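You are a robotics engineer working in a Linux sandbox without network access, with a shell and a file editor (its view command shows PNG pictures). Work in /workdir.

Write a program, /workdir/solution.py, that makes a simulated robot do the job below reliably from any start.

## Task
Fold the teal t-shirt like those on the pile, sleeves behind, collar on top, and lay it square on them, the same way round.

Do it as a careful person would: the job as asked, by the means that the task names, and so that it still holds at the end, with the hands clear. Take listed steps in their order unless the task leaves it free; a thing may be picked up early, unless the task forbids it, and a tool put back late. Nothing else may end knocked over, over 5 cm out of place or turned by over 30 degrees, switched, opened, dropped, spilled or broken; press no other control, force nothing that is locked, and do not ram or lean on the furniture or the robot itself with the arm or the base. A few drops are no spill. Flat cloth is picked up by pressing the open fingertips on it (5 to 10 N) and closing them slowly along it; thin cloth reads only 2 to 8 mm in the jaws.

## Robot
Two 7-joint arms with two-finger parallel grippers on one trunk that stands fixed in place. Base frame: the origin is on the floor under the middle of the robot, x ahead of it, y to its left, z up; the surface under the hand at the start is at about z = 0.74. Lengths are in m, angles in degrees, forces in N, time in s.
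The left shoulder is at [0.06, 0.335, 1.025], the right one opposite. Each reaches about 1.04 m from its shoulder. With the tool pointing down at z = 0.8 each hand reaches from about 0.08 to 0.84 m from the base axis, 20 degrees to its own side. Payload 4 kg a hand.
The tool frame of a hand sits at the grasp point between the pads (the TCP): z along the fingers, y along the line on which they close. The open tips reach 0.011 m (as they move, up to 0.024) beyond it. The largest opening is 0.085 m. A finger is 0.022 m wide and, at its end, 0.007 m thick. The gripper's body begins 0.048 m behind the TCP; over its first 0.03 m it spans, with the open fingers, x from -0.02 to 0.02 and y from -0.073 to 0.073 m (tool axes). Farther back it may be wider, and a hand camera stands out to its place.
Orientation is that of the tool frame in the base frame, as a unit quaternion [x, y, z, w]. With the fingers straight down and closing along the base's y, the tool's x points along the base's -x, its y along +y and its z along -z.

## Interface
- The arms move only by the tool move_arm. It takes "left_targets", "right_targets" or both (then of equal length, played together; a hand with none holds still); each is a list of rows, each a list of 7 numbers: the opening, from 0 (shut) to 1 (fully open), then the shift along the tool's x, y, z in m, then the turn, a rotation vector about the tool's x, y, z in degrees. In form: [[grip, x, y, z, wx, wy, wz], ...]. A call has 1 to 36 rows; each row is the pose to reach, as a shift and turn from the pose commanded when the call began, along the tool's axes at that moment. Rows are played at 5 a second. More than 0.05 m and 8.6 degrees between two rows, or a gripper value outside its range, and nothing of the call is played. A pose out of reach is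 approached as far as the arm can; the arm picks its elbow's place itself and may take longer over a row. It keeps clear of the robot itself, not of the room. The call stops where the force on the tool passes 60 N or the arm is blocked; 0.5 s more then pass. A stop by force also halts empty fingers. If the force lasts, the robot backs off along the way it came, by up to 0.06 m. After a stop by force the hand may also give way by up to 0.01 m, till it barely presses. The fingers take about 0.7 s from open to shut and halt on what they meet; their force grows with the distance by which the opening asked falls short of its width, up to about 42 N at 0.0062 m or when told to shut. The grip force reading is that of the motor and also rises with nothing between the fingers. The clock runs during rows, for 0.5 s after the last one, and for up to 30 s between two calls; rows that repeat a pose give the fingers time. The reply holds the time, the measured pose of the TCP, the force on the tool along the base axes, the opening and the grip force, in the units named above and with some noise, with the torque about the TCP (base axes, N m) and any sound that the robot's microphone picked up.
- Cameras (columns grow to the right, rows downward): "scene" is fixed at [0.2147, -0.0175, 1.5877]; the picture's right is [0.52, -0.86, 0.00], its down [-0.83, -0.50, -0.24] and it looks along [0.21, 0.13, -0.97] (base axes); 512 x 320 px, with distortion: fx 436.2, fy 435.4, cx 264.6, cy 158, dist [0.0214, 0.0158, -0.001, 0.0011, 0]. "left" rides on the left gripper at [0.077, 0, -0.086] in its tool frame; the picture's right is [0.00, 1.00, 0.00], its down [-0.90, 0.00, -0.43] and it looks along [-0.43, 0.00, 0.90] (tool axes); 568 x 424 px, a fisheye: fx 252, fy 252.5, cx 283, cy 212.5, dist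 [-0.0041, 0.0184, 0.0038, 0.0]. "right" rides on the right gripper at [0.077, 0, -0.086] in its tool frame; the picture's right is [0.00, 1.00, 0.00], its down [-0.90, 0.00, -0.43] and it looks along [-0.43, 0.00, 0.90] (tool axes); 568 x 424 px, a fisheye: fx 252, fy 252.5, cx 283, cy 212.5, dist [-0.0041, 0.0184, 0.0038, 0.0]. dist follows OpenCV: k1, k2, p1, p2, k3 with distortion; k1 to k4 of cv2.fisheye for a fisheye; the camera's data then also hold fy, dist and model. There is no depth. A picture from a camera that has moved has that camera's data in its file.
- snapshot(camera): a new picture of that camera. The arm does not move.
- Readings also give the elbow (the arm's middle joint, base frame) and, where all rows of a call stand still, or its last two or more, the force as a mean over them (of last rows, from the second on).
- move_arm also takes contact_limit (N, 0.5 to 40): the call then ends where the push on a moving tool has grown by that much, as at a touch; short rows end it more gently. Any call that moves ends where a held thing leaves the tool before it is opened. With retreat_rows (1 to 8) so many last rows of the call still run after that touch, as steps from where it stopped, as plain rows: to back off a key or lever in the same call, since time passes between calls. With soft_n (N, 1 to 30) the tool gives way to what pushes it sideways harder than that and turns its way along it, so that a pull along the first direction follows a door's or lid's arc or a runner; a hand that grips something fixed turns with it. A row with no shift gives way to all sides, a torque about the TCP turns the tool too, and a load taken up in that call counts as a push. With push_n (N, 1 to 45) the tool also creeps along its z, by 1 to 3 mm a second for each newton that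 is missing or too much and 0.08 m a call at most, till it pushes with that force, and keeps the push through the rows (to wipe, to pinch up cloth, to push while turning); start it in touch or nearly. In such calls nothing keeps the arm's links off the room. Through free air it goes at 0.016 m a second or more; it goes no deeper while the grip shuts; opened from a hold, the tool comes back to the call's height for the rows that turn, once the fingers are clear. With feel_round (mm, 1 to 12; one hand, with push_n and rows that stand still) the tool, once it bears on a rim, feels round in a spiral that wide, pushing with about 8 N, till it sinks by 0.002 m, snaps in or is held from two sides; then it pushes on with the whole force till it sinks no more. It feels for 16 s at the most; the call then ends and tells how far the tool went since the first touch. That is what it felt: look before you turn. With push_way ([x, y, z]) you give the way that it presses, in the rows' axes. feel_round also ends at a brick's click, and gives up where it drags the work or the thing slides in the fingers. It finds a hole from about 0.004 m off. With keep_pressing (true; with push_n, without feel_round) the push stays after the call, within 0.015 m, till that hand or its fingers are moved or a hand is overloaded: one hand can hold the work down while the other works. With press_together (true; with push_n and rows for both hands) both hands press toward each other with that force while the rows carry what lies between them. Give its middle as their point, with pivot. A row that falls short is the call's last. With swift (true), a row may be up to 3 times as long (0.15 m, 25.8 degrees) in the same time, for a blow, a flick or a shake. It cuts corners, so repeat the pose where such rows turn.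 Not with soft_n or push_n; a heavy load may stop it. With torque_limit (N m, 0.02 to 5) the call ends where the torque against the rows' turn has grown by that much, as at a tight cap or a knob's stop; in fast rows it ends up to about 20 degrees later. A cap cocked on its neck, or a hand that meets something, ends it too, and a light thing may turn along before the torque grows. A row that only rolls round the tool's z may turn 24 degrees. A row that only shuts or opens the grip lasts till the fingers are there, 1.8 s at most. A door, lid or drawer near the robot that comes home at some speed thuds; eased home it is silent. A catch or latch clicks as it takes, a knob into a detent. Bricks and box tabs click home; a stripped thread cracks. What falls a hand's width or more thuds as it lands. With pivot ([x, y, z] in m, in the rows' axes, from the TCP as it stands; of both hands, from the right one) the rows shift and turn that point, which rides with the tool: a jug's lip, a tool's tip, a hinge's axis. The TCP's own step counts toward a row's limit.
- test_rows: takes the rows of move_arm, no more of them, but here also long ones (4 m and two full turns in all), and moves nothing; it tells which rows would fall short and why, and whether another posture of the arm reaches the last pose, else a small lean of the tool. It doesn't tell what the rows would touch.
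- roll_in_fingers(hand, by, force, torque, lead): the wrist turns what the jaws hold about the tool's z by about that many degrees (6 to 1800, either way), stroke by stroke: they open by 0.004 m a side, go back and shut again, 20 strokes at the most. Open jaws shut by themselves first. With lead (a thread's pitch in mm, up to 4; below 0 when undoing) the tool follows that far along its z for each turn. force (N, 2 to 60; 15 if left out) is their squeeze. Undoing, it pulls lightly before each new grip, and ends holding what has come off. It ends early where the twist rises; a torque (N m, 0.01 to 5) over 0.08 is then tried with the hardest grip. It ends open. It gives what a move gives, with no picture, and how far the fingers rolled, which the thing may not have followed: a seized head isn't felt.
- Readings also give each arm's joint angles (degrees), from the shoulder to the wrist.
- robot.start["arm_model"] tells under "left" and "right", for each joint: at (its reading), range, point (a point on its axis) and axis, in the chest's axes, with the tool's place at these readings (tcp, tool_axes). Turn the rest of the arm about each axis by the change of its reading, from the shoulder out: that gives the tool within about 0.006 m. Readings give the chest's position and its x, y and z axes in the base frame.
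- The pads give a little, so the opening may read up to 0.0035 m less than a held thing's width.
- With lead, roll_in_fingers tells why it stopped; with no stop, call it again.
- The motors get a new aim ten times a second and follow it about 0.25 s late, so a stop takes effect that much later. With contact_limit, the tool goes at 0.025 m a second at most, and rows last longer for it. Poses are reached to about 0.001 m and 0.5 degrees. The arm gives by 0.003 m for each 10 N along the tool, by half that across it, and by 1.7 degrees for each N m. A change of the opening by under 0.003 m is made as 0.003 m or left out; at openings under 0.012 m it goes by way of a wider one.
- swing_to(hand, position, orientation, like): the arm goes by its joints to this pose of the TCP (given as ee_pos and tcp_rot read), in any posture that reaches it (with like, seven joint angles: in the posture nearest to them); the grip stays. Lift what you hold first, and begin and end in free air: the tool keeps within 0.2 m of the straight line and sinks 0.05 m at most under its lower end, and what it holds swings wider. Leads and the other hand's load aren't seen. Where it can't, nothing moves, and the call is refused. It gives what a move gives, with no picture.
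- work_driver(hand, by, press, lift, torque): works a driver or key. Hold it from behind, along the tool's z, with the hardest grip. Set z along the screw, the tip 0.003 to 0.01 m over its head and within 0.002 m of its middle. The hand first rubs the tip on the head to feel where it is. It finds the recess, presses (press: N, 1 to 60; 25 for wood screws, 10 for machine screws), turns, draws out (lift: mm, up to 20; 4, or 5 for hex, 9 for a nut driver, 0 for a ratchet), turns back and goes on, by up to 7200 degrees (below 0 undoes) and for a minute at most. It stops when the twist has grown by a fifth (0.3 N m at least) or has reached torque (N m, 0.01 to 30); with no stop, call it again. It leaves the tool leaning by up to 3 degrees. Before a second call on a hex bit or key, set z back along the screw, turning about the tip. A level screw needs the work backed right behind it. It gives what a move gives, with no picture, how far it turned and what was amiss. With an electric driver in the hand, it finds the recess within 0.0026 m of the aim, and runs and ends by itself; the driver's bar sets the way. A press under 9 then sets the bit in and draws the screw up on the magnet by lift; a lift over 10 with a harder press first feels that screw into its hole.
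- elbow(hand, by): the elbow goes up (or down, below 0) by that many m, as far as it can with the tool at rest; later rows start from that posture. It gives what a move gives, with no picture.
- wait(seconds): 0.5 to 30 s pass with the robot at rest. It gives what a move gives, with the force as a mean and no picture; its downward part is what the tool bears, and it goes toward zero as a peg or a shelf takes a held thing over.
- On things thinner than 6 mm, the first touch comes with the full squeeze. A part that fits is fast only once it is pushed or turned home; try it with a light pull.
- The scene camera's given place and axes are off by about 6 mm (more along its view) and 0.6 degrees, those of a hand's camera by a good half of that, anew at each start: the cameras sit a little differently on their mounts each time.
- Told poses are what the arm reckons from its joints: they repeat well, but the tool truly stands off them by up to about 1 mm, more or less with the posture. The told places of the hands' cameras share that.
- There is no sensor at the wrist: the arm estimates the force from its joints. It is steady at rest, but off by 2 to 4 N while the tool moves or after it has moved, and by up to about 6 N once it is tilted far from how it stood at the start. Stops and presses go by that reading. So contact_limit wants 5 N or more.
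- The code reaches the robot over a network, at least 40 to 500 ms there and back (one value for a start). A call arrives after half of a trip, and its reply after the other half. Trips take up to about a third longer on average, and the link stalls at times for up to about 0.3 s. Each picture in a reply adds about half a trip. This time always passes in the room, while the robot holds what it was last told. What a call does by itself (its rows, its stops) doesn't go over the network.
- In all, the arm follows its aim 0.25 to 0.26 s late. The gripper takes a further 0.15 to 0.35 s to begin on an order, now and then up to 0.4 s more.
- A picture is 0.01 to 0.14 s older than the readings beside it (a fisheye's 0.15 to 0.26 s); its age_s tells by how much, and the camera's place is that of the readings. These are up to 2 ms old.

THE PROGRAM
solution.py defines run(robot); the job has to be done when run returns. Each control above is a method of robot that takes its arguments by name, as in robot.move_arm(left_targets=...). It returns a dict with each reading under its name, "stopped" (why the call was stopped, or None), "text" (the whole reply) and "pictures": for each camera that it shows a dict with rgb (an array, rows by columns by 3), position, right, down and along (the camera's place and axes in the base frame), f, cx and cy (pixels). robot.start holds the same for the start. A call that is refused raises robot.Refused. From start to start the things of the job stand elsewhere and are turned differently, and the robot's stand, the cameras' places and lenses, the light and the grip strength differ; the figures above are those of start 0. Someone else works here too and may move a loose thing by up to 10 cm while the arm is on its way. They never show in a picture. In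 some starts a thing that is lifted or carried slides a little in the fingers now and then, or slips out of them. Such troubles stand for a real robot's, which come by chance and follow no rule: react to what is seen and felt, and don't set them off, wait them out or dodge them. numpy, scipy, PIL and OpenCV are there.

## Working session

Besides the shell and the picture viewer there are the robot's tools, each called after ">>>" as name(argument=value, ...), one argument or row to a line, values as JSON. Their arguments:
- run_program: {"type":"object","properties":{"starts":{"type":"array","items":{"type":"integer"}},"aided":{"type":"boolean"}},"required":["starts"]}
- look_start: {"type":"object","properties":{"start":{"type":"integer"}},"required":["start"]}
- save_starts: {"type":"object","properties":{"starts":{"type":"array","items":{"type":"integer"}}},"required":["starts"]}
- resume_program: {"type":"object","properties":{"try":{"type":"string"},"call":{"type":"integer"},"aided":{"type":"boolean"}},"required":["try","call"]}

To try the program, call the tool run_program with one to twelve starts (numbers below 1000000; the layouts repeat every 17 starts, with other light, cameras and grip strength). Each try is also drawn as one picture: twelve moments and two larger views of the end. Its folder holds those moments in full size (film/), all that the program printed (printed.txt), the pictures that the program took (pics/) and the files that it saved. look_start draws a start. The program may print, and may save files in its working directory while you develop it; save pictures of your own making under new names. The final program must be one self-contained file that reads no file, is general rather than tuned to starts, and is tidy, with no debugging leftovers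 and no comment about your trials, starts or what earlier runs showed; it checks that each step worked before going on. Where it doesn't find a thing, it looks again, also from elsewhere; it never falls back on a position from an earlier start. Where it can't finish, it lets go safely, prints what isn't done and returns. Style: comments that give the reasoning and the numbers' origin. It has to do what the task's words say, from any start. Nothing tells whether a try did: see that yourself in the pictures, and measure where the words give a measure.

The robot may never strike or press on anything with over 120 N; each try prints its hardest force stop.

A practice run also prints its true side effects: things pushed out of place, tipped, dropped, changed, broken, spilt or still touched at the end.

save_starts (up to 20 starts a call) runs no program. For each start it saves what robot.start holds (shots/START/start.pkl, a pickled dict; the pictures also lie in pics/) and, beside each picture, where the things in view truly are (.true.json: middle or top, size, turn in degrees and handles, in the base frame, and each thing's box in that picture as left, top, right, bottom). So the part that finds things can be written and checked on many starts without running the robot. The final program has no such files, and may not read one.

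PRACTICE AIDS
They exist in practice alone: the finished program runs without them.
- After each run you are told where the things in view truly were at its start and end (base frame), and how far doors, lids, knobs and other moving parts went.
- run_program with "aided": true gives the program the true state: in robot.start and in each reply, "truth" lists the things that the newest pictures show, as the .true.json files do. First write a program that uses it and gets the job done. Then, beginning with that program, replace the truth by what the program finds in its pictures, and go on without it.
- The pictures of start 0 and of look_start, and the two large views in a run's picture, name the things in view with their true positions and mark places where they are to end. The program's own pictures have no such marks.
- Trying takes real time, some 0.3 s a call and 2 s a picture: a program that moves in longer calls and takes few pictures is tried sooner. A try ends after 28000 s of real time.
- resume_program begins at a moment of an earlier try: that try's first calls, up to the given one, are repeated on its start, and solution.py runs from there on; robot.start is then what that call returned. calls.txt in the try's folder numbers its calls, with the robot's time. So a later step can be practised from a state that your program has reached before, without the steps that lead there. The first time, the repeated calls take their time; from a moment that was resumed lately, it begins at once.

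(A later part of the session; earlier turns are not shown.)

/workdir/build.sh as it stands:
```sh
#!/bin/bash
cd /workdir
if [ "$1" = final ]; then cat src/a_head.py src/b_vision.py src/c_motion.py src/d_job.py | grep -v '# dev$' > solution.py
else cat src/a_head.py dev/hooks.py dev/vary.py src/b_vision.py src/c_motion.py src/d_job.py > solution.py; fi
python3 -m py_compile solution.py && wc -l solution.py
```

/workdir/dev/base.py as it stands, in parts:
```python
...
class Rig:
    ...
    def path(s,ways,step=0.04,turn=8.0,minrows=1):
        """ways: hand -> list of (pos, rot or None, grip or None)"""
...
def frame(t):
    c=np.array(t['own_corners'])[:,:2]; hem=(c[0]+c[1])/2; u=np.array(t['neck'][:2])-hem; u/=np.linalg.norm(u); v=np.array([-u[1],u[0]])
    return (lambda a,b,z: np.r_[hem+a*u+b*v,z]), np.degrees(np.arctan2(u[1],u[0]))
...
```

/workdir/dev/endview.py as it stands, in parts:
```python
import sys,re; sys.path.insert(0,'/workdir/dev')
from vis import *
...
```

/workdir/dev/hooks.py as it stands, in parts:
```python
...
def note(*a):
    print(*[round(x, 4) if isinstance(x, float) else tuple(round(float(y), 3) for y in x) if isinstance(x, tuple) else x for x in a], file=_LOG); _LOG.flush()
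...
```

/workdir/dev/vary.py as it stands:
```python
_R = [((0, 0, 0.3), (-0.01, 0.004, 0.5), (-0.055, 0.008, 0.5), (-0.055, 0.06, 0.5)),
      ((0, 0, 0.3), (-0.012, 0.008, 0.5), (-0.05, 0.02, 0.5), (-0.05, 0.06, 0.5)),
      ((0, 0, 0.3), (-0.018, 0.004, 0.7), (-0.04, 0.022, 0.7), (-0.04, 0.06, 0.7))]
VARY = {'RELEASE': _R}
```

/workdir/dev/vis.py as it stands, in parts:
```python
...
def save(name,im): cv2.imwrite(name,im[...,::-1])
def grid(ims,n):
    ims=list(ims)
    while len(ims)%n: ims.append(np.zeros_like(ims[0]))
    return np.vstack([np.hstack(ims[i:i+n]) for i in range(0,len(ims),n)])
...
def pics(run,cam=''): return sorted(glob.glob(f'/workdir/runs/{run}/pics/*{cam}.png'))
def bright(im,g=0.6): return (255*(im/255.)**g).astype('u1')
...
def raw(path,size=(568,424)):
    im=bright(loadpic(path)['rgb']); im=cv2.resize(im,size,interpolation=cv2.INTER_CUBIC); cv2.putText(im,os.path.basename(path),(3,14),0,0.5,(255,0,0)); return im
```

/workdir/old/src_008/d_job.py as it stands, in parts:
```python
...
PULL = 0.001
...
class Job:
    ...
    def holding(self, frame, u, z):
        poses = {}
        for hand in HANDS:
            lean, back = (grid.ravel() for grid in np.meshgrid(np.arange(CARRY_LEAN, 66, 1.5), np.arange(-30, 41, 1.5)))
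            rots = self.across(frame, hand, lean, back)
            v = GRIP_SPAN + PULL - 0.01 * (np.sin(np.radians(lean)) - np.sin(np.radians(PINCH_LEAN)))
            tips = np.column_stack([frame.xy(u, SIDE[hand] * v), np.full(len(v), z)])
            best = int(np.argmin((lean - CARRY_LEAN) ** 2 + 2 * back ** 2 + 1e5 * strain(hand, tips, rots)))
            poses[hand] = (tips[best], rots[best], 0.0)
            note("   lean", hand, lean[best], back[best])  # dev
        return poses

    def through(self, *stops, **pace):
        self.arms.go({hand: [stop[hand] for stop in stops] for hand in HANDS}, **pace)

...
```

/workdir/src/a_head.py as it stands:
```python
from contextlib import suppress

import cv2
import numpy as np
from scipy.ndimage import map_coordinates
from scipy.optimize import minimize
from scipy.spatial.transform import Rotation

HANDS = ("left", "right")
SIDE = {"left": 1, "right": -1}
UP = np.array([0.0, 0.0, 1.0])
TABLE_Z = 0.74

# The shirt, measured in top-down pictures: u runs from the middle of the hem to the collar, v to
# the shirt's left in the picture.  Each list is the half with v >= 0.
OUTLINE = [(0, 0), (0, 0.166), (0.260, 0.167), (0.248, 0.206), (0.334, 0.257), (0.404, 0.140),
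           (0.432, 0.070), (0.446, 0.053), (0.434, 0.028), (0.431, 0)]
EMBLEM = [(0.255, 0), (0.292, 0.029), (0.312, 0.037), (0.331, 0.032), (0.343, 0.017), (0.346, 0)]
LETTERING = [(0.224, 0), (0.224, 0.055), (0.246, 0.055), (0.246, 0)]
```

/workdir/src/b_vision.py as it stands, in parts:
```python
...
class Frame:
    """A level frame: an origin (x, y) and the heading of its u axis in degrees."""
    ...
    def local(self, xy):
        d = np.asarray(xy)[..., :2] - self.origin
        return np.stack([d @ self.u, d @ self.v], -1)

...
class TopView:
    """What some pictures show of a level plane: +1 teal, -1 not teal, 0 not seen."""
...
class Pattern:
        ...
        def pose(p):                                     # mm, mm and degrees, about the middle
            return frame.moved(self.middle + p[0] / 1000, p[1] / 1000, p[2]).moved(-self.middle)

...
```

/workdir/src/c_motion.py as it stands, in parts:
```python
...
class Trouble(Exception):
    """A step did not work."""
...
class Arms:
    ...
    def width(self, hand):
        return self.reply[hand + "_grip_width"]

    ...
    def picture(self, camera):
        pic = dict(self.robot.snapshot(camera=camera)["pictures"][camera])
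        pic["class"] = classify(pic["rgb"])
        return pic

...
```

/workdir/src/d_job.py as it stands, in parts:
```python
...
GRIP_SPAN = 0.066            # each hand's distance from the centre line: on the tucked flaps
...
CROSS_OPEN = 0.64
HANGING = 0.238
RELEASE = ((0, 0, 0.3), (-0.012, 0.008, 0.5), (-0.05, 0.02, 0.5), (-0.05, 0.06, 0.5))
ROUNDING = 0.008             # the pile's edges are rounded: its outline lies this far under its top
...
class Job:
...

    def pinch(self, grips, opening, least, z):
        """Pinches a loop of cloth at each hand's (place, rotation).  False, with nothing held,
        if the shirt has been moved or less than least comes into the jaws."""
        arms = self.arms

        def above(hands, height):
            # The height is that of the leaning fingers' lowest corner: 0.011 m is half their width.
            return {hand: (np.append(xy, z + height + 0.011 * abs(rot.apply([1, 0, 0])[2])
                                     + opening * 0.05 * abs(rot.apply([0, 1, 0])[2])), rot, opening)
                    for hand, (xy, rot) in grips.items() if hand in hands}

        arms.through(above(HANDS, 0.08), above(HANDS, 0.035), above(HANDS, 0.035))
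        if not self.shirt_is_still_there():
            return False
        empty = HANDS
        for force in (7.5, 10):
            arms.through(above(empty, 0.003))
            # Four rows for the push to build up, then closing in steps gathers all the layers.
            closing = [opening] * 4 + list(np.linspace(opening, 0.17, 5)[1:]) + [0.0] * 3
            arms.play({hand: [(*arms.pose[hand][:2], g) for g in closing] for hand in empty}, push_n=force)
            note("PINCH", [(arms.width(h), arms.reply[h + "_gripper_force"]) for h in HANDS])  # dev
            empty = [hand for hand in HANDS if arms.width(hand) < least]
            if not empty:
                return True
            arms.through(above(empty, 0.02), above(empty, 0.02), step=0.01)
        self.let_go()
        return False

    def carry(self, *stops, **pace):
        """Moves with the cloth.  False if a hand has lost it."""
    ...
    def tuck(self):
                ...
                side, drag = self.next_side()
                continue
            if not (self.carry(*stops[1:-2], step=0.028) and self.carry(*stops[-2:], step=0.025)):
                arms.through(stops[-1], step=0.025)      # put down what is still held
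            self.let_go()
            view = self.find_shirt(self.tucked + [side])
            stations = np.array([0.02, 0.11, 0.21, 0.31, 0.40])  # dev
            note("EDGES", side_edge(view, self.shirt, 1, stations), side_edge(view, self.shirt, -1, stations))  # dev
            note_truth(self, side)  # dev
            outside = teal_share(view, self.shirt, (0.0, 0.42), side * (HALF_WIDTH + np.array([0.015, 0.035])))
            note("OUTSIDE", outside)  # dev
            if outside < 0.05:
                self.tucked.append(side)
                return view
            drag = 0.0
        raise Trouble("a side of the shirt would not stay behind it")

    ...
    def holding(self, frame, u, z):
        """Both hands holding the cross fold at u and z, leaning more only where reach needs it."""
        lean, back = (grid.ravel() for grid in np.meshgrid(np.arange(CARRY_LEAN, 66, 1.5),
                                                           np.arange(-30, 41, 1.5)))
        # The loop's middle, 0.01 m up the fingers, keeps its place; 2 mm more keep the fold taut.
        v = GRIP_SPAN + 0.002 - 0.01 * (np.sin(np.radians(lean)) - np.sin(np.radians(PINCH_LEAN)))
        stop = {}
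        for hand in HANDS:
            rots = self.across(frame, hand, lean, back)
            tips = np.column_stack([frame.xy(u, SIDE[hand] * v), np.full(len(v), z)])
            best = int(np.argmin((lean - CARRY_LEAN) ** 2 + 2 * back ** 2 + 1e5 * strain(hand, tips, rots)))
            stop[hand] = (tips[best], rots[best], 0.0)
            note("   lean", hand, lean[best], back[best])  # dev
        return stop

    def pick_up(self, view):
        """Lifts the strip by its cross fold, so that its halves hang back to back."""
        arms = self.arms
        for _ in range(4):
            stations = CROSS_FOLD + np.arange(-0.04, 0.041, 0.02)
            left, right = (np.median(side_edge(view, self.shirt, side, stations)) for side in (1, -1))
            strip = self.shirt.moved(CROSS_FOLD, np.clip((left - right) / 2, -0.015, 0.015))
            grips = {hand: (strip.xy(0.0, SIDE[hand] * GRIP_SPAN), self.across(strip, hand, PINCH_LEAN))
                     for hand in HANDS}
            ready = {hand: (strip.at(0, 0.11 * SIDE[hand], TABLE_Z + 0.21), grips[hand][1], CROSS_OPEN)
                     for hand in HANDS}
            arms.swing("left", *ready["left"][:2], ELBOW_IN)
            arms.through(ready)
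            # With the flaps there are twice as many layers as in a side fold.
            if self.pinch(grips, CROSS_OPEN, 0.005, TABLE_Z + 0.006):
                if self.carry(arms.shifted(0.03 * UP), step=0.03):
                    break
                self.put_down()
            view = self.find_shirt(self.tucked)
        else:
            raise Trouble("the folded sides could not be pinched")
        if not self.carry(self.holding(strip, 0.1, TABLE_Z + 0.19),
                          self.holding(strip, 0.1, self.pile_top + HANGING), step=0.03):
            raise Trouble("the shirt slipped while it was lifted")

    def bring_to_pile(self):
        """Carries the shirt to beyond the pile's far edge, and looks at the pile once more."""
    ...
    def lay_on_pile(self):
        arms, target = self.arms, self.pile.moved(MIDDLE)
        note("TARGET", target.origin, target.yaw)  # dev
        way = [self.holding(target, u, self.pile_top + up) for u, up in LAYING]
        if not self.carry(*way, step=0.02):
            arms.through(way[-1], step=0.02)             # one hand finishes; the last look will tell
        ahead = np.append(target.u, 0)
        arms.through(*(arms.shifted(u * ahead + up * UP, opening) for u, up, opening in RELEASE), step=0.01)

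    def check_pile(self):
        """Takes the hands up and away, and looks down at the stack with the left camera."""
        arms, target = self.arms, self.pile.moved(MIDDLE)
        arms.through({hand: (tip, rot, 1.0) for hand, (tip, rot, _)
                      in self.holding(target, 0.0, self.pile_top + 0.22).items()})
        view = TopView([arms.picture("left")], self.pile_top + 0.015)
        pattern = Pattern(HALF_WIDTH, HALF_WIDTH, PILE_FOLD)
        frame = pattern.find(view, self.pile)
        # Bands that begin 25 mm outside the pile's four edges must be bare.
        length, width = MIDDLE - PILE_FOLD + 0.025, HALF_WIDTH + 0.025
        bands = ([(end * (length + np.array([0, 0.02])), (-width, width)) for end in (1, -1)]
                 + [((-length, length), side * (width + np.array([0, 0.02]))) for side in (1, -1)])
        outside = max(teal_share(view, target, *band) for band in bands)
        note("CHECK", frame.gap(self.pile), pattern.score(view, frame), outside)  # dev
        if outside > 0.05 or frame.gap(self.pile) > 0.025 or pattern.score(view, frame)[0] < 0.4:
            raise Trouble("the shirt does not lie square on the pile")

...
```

View /tmp/a.png

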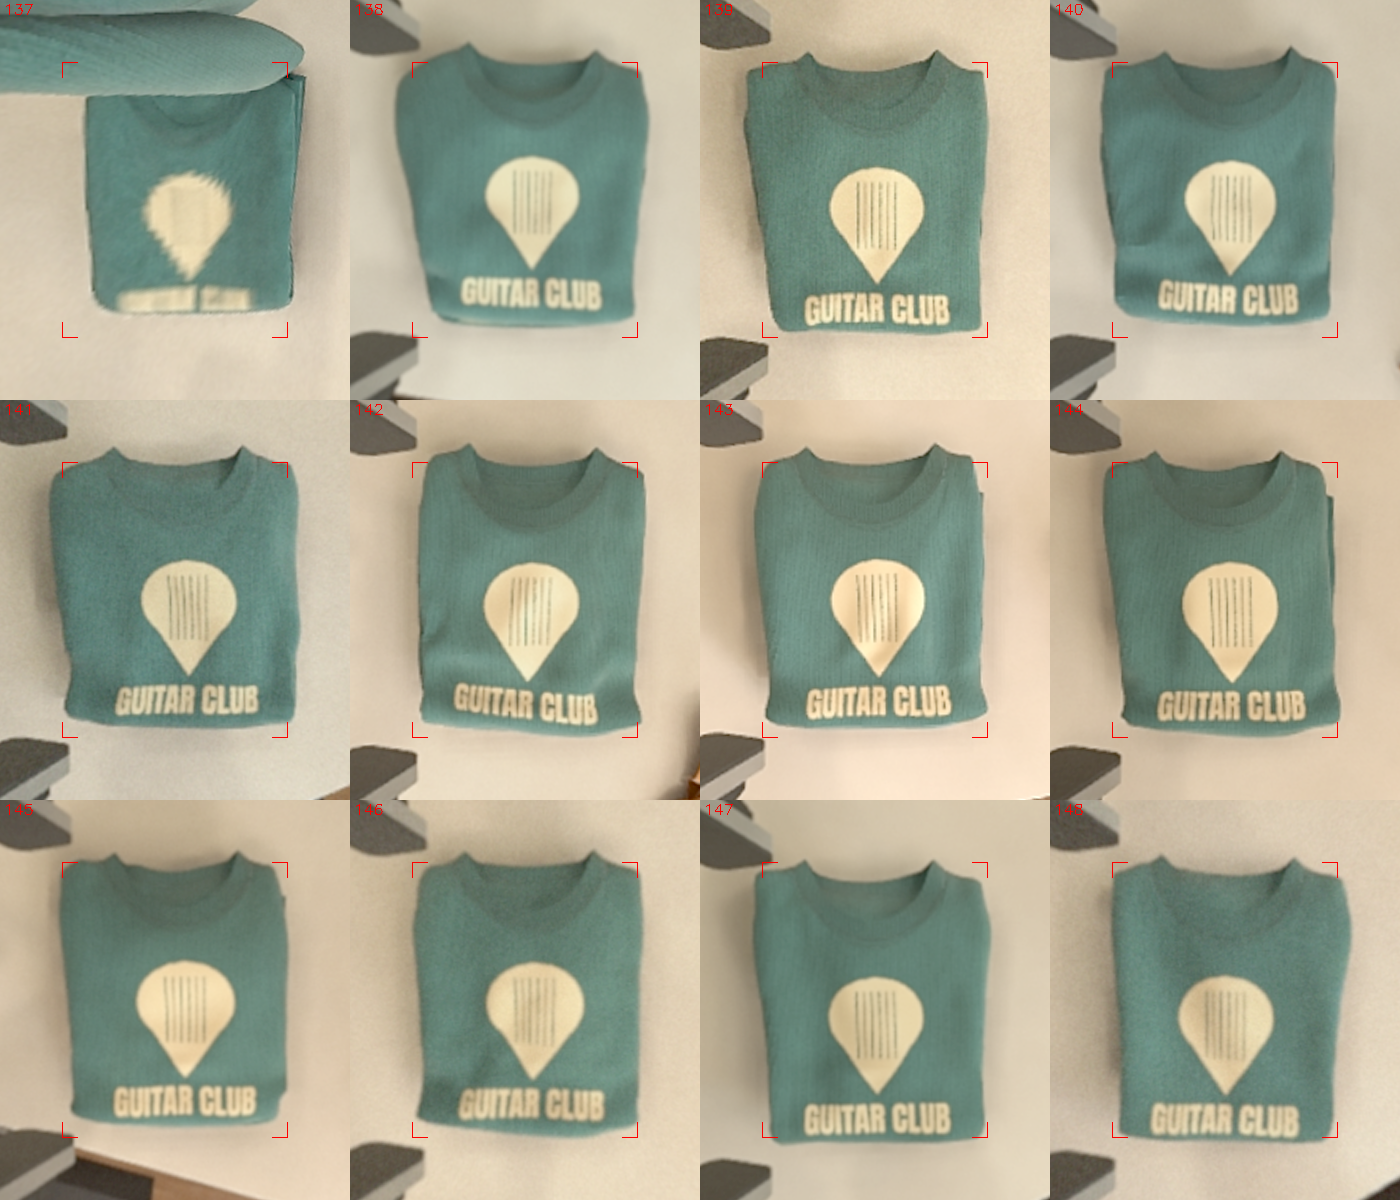

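View /tmp/b.png

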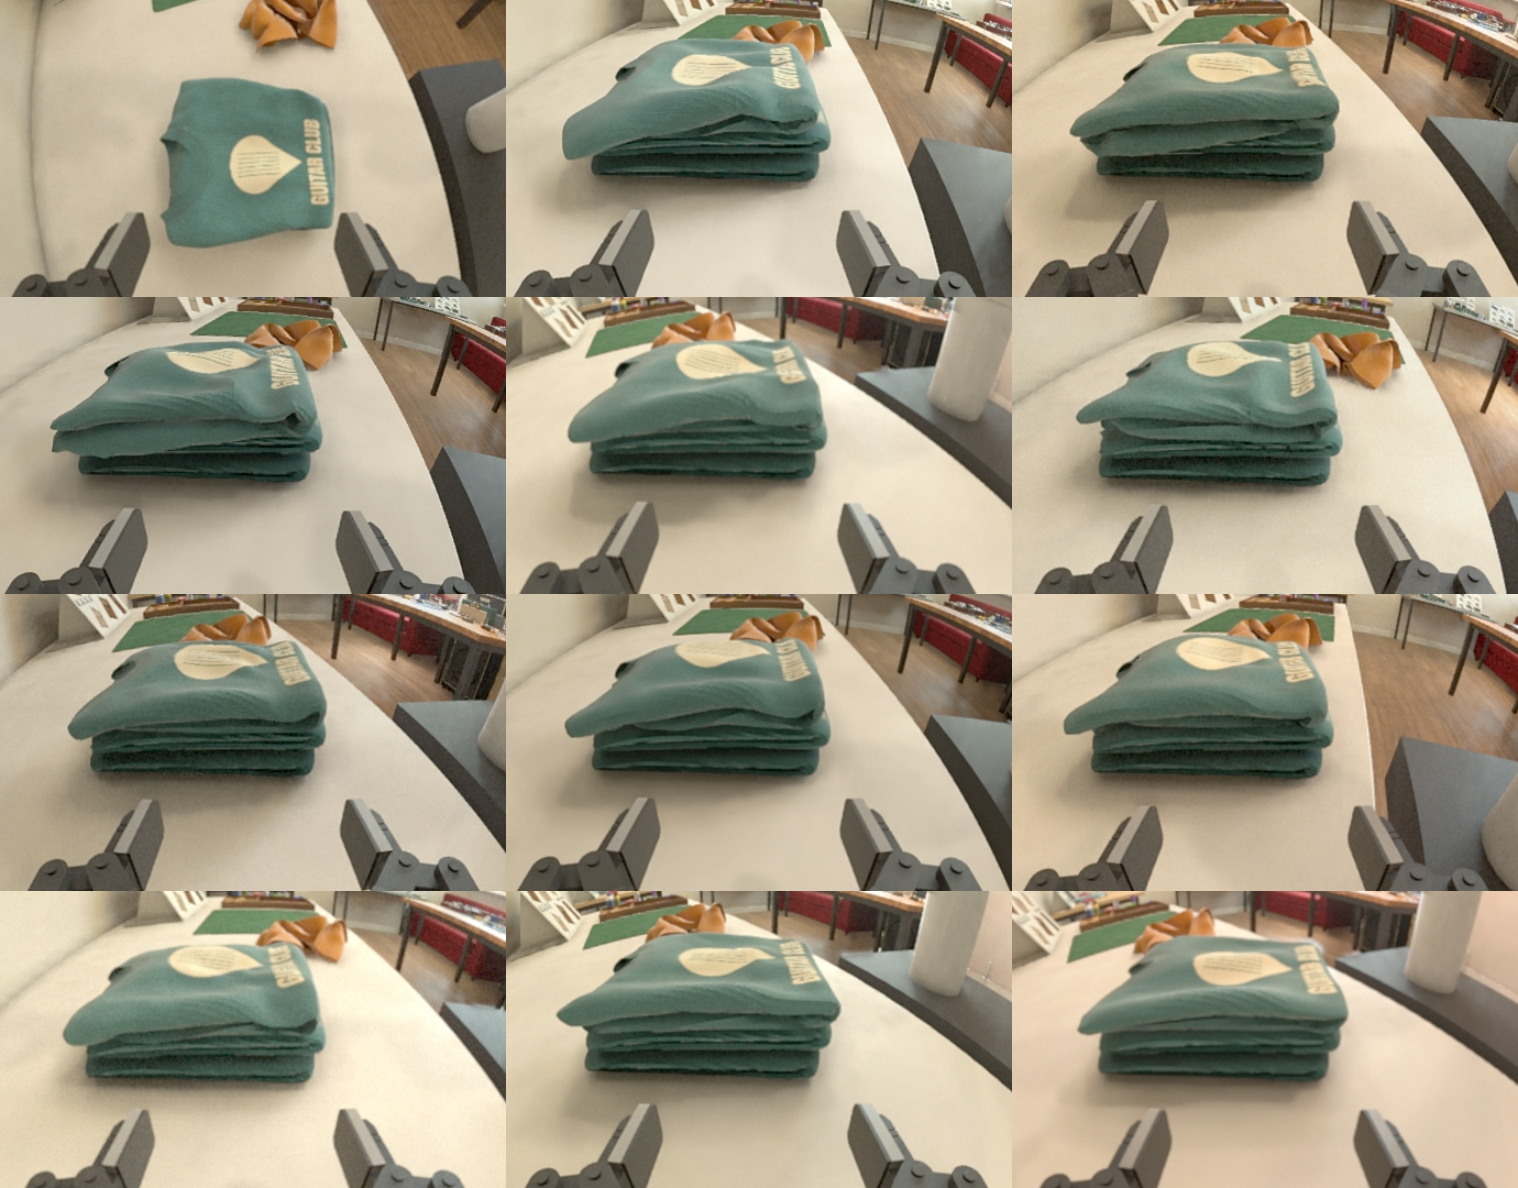

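```bash
cd /workdir; for k in 137 138 139 140 141 142 143 144 145 146 147 148; do echo -n "$k "; grep -E "^(PINCH|HELD|EDGES|plan)" runs/011_start$k/log.txt | awk '/^EDGES/{n++} n>=2' | tr '\n' ' ' | sed 's/0\.00//g; s/HELD//g'; echo; done; sed -n '/^OUTSIDE/,$p' runs/011_start137/log.txt | tail -32 | grep -v lean | sed -E 's/ q\[[^]]*\]//g' | cut -c1-230 | head -14
```

```text
137 EDGES [0.086 0.087 0.087 0.085 0.084] [0.09  0.088 0.087 0.087 0.087] PINCH [(6, 20.0), (75, 5.8)]  [6, 73]  [6, 67]  [6, 65]  [55, 67] 
138 EDGES [0.086 0.085 0.083 0.082 0.087] [0.088 0.087 0.086 0.086 0.081] PINCH [(66, 5.2), (73, 15.5)]  [63, 63]  [63, 63]  [49, 63]  [46, 66] 
139 EDGES [0.086 0.085 0.082 0.083 0.086] [0.087 0.087 0.086 0.085 0.083] PINCH [(7, 13.1), (7, 16.5)]  [7, 7]  [7, 7]  [7, 7]  [7, 7] 
140 EDGES [0.09  0.088 0.088 0.086 0.086] [0.095 0.09  0.089 0.087 0.088] PINCH [(68, 13.3), (82, 8.7)]  [68, 75]  [68, 75]  [65, 75]  [68, 75] 
141 EDGES [0.09  0.094 0.094 0.094 0.09 ] [0.099 0.095 0.093 0.091 0.092] PINCH [(75, 10.7), (81, 8.8)]  [73, 73]  [73, 73]  [73, 73]  [73, 73] 
142 EDGES [0.094 0.092 0.089 0.086 0.084] [0.096 0.094 0.091 0.088 0.083] PINCH [(65, 6.5), (76, 12.9)]  [65, 76]  [65, 76]  [61, 76]  [65, 72] 
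143 EDGES [0.086 0.089 0.086 0.084 0.086] [0.089 0.09  0.087 0.085 0.082] PINCH [(81, 11.7), (85, 7.5)]  [81, 81]  [81, 81]  [81, 81]  [81, 81] 
144 EDGES [0.087 0.087 0.087 0.085 0.088] [0.091 0.088 0.087 0.087 0.086] PINCH [(72, 15.0), (72, 16.1)]  [72, 72]  [72, 72]  [67, 72]  [67, 72] 
145 EDGES [0.087 0.086 0.086 0.087 0.086] [0.09  0.086 0.085 0.085 0.088] PINCH [(7, 8.5), (64, 10.6)]  [67, 61]  [67, 61]  [67, 61]  [7, 64] 
146 EDGES [0.089 0.088 0.088 0.086 0.085] [0.092 0.091 0.089 0.087 0.088] PINCH [(81, 11.2), (81, 9.3)]  [81, 75]  [81, 75]  [75, 75]  [81, 75] 
147 EDGES [0.086 0.086 0.086 0.083 0.078] [0.09  0.087 0.086 0.084 0.084] PINCH [(75, 14.1), (75, 10.7)]  [75, 73]  [75, 73]  [73, 73]  [75, 73] 
148 EDGES [0.086 0.086 0.086 0.083 0.083] [0.091 0.087 0.085 0.086 0.087] PINCH [(85, 11.2), (72, 7.4)]  [81, 72]  [81, 72]  [75, 68]  [75, 68] 
  t=95.4 | l [0.509, 0.069, 0.773] F[0.4, 0.4, 0.6] w0.0545 g0.2 | r [0.514, -0.069, 0.776] F[-0.1, -0.4, 1.7] w0.0553 g0.0 E0.19 
  t=105.4 | l [0.51, 0.067, 0.769] F[0.5, 0.8, 7.4] w0.006 g20.0 | r [0.515, -0.068, 0.769] F[0.5, 0.3, 7.4] w0.0075 g5.8 E0.18 
PINCH [(0.006, 20.0), (0.0075, 5.8)]
  t=106.4 | l [0.509, 0.068, 0.794] F[0.5, -0.1, -2.1] w0.006 g19.6 | r [0.514, -0.068, 0.795] F[2.0, 0.8, -0.9] w0.0073 g5.1 E0.19 
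HELD [0.006, 0.0073]
  t=109.1 | l [0.607, 0.081, 1.04] F[1.2, -1.2, -0.3] w0.006 g19.5 | r [0.614, -0.072, 1.039] F[1.9, 3.6, 0.9] w0.0067 g4.4 E0.30 
HELD [0.006, 0.0067]
  t=112.9 | l [0.648, -0.333, 1.036] F[1.0, -1.5, 1.3] w0.006 g19.4 | r [0.617, -0.486, 1.039] F[1.8, 4.1, 1.3] w0.0065 g3.9 E0.12 
HELD [0.006, 0.0065]
pile again [ 0.4946 -0.3689] -14.2639 0.0064 (0.861, 0.821) (0.68, 0.825)
TARGET [ 0.4941 -0.3718] -14.4324
  t=117.9 | l [0.437, -0.279, 0.822] F[2.0, -1.9, 2.6] w0.0055 g19.4 | r [0.399, -0.426, 0.818] F[2.5, 1.5, 2.7] w0.0067 g4.6 E0.08 
HELD [0.0055, 0.0067]
  t=120.9 | l [0.398, -0.269, 0.88] F[1.2, -1.2, 0.1] w0.0595 g0.0 | r [0.359, -0.416, 0.879] F[0.5, 0.4, 0.0] w0.0595 g0.1 E0.10 
```

View /workdir/runs/011_start137/film.png

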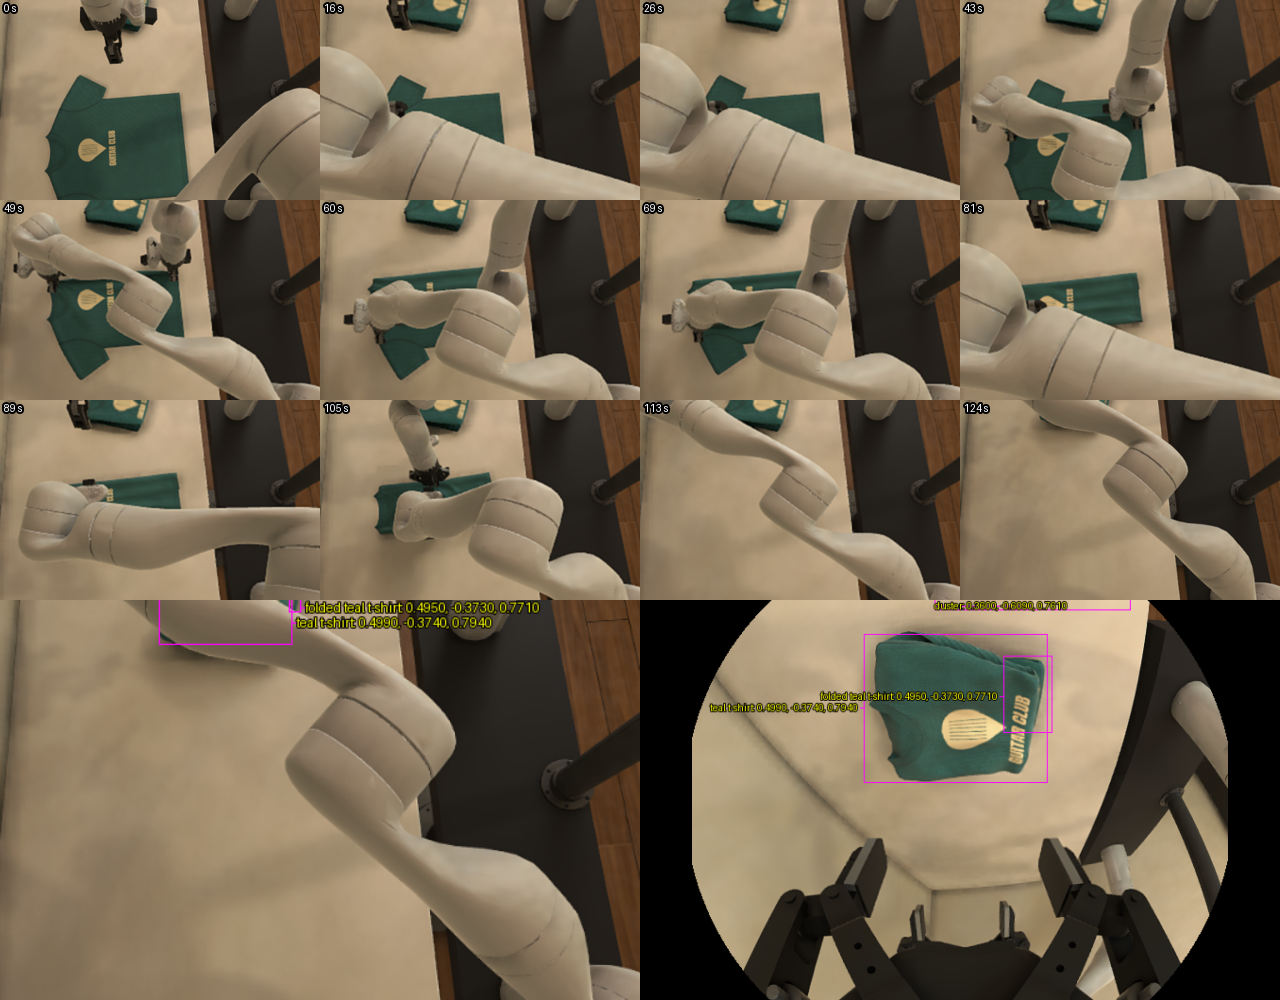

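```bash
cd /workdir; cat > /tmp/h.py <<'E'
import sys; sys.path.insert(0,'/workdir/dev')
from vis import *
ims=[]
for k,n in (('137',0),('138',1),('140',1),('147',1)):
    run=f'011_start{k}'
    R=pics(run,'right'); Lf=pics(run,'left')
    a=bright(raw(R[-1-n]),0.7)[:400,60:510]; b=bright(raw(Lf[-2-n]),0.7)[:400,60:510]
    cv2.putText(a,k,(3,14),0,0.5,(255,0,0)); ims+= [a,b]
save('/tmp/a.png',grid(ims,4))
E
python3 /tmp/h.py
```

```text
(no output)
```

View /tmp/a.png

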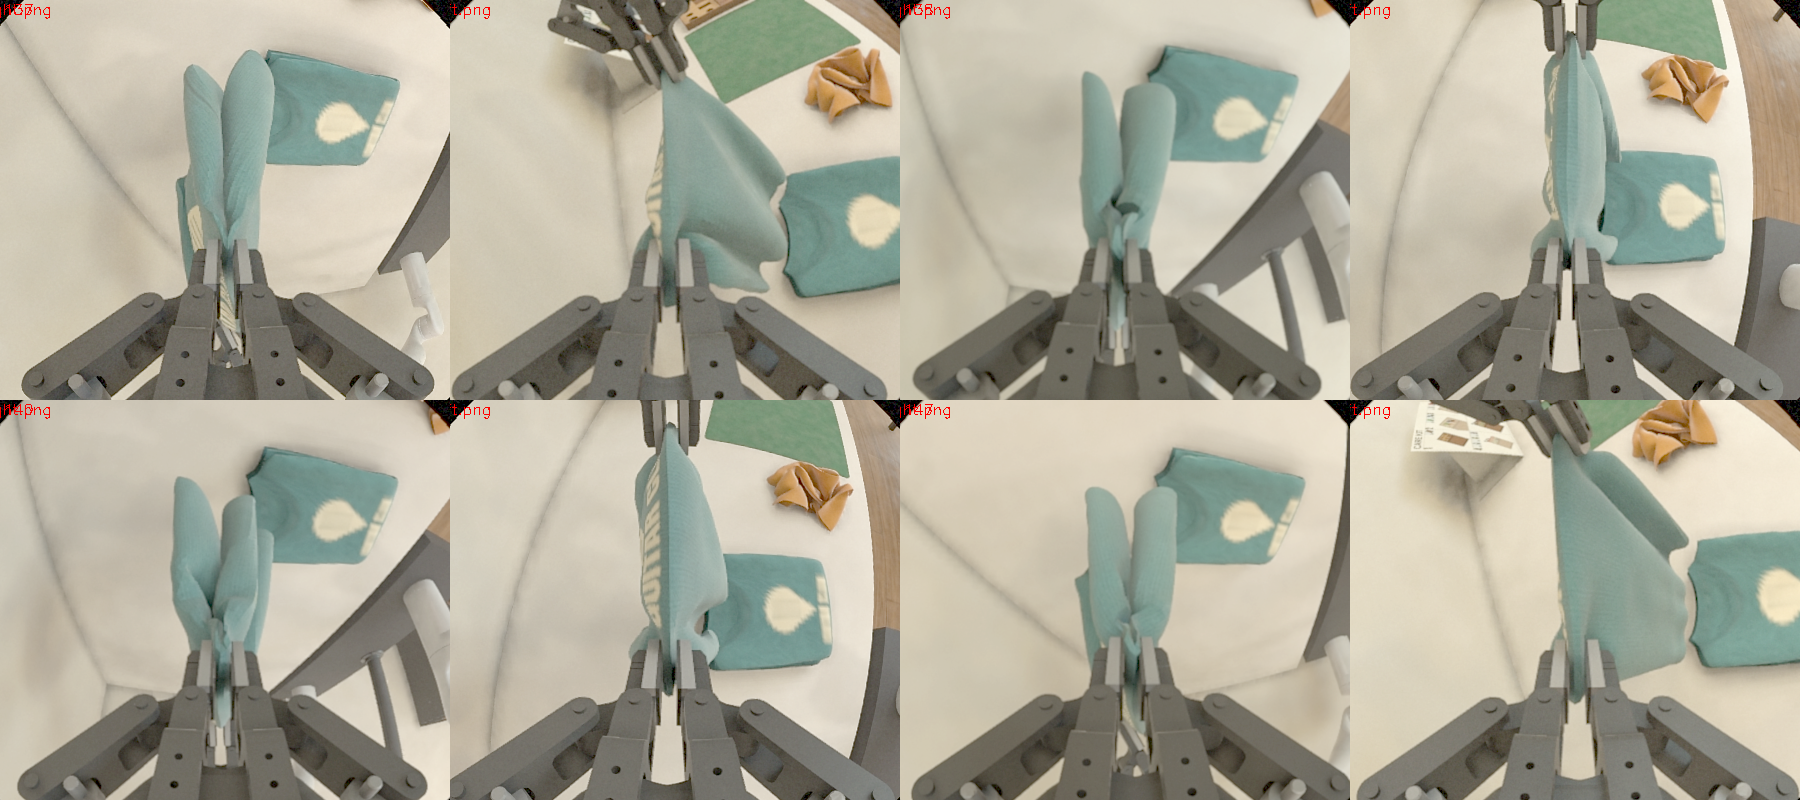

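```bash
cd /workdir; cp -r src old/src_011; cat > dev/mkvary.py <<'E'
"""writes dev/vary.py: variants keyed by start number (for starts run before), recognised by the first scene picture"""
import glob,re,numpy as np
from PIL import Image
def write(table,extra=''):
    sig={}
    for k in table:
        f=sorted(glob.glob(f'/workdir/runs/*_start{k}/pics/000_scene.png'))
        if f:
            im=np.asarray(Image.open(f[-1]).convert('RGB')).astype(float)
            sig[k]=im.reshape(2,im.shape[0]//2,2,im.shape[1]//2,3).mean((1,3)).ravel().round(1).tolist()
    open('/workdir/dev/vary.py','w').write(f'''SIG = {sig}
TABLE = {table}
def vary(robot, G):
    im = robot.start['pictures']['scene']['rgb'].astype(float)
    s = im.reshape(2, im.shape[0] // 2, 2, im.shape[1] // 2, 3).mean((1, 3)).ravel()
    k = min(SIG, key=lambda k: np.abs(s - SIG[k]).sum()) if SIG else None
    G.update(TABLE.get(k, {{}})); note('VARY', TABLE.get(k, {{}})); note('KEY', k)
def note_truth(job, tag, frame=None):
    if 'truth' not in job.arms.robot.start: return
    a, b = (job.arms.pose[h][0] for h in HANDS); z0 = 0.74
    if frame is None:
        d = a - b; frame = Frame(*((a + b) / 2)[:2], np.degrees(np.arctan2(d[1], d[0])) - 90); z0 = (a[2] + b[2]) / 2
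    for t in job.arms.robot.snapshot(camera='right').get('truth', []):
        if t['name'] == 'teal t-shirt':
            note('TRUTH', tag, t['top_z'], *['%d,%d,%d' % tuple(np.round(1000 * np.r_[frame.local(p), p[2] - z0])) for p in t['own_corners']], '%.1f/%.1f' % tuple(1000 * job.arms.width(h) for h in HANDS))
SCAN = ()
def scan(job, strip):
    G = globals(); keep = G['CARRY_LEAN'], G['PULL']
    for G['CARRY_LEAN'], G['PULL'] in SCAN:
        job.arms.through(job.holding(strip, 0.1, job.pile_top + HANGING), turn=4)
        note_truth(job, 'scan%d/%d' % (G['CARRY_LEAN'], 1000 * G['PULL']))
    G['CARRY_LEAN'], G['PULL'] = keep
{extra}
''')
E
python3 - <<'E'
import sys; sys.path.insert(0,'dev'); import mkvary
R=((0, 0, 0.3), (-0.01, 0.004, 0.5), (-0.055, 0.008, 0.5), (-0.055, 0.06, 0.5))
S=((8,0.002),(18,0.002),(28,0.002),(38,0.002),(48,0.002),(28,0.002),(28,-0.006),(28,0.002))
T={137:{},138:{},139:{},140:{},
 141:dict(SCAN=S),142:dict(SCAN=S,GRIP_SPAN=0.056),143:dict(SCAN=S,GRIP_SPAN=0.046),144:dict(SCAN=S,GRIP_SPAN=0.076),
 145:dict(SCAN=S,CROSS_OPEN=0.9),146:dict(SCAN=S,CROSS_OPEN=0.9,GRIP_SPAN=0.056),147:dict(SCAN=S,FORCE=10),148:dict(SCAN=S,FORCE=10,GRIP_SPAN=0.056)}
mkvary.write(T)
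s=open('src/d_job.py').read()
s=s.replace("RELEASE = ((0, 0, 0.3), (-0.012, 0.008, 0.5), (-0.05, 0.02, 0.5), (-0.05, 0.06, 0.5))","RELEASE = %r\nPULL = 0.002\nFORCE = 7.5"%(R,))
s=s.replace("GRIP_SPAN + 0.002","GRIP_SPAN + PULL")
s=s.replace("def pinch(self, grips, opening, least, z):","def pinch(self, grips, opening, least, z, push=7.5):").replace("for force in (7.5, 10):","for force in (push, 10):")
s=s.replace("TABLE_Z + 0.006):","TABLE_Z + 0.006, FORCE):")
s=s.replace("            note_truth(self, side)  # dev","            note_truth(self, 'side%d' % side, self.shirt)  # dev")
s=s.replace('''        if not self.carry(self.holding(strip, 0.1, TABLE_Z + 0.19),
''','''        note_truth(self, 'lifted')  # dev
        self.carry(self.holding(strip, 0.1, TABLE_Z + 0.19), step=0.03); note_truth(self, 'half')  # dev
        if not self.carry(self.holding(strip, 0.1, TABLE_Z + 0.19),
''')
s=s.replace('''            raise Trouble("the shirt slipped while it was lifted")
''','''            raise Trouble("the shirt slipped while it was lifted")
        note_truth(self, 'hang'); scan(self, strip)  # dev
''')
s=s.replace('''        if not self.carry(*way, step=0.02):''','''        note_truth(self, 'over')  # dev
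        for i, w in enumerate(way if 'truth' in arms.robot.start else []): self.carry(w, step=0.02); note_truth(self, 'lay%d' % i, target); way = way[-1:]  # dev
        if not self.carry(*way, step=0.02):''')
s=s.replace('''        view = TopView([arms.picture("left")], self.pile_top + 0.015)''','''        note_truth(self, 'end', target)  # dev
        view = TopView([arms.picture("left")], self.pile_top + 0.015)''')
open('src/d_job.py','w').write(s)
E
./build.sh
cat > dev/stages.py <<'E'
import sys,re,glob
only=sys.argv[2].split(',') if len(sys.argv)>2 else None
for d in sorted(glob.glob(f'/workdir/runs/{sys.argv[1]}_start*'),key=lambda d:int(d.split('start')[1])):
    L=open(d+'/log.txt').read(); v=eval(re.search(r'(?m)^VARY (.*)',L)[1]); v.pop('SCAN',0)
    print('==',d.split('start')[1],v,re.search(r'KEY (.*)',L)[1])
    out=[]
    for m in re.finditer(r'(?m)^TRUTH (\S+) (\S+) (\S+) (\S+) (\S+) (\S+) (\S+)',L):
        P=[x.split(',') for x in m.groups()[2:6]]
        if only and not any(m[1].startswith(o) for o in only): continue
        out.append(f"{m[1]}:{P[0][1]}|{P[1][1]}"+(f" s{P[2][1]}|{P[3][1]}" if m[1] in('end','hang') or m[1].startswith('side') else '')+(f" w{m[7]}" if m[1] in('lifted','lay3') else '')+(f" z{m[2]}" if m[1]=='end' else ''))
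    print('  ','  '.join(out))
E
```

```text
760 solution.py
```

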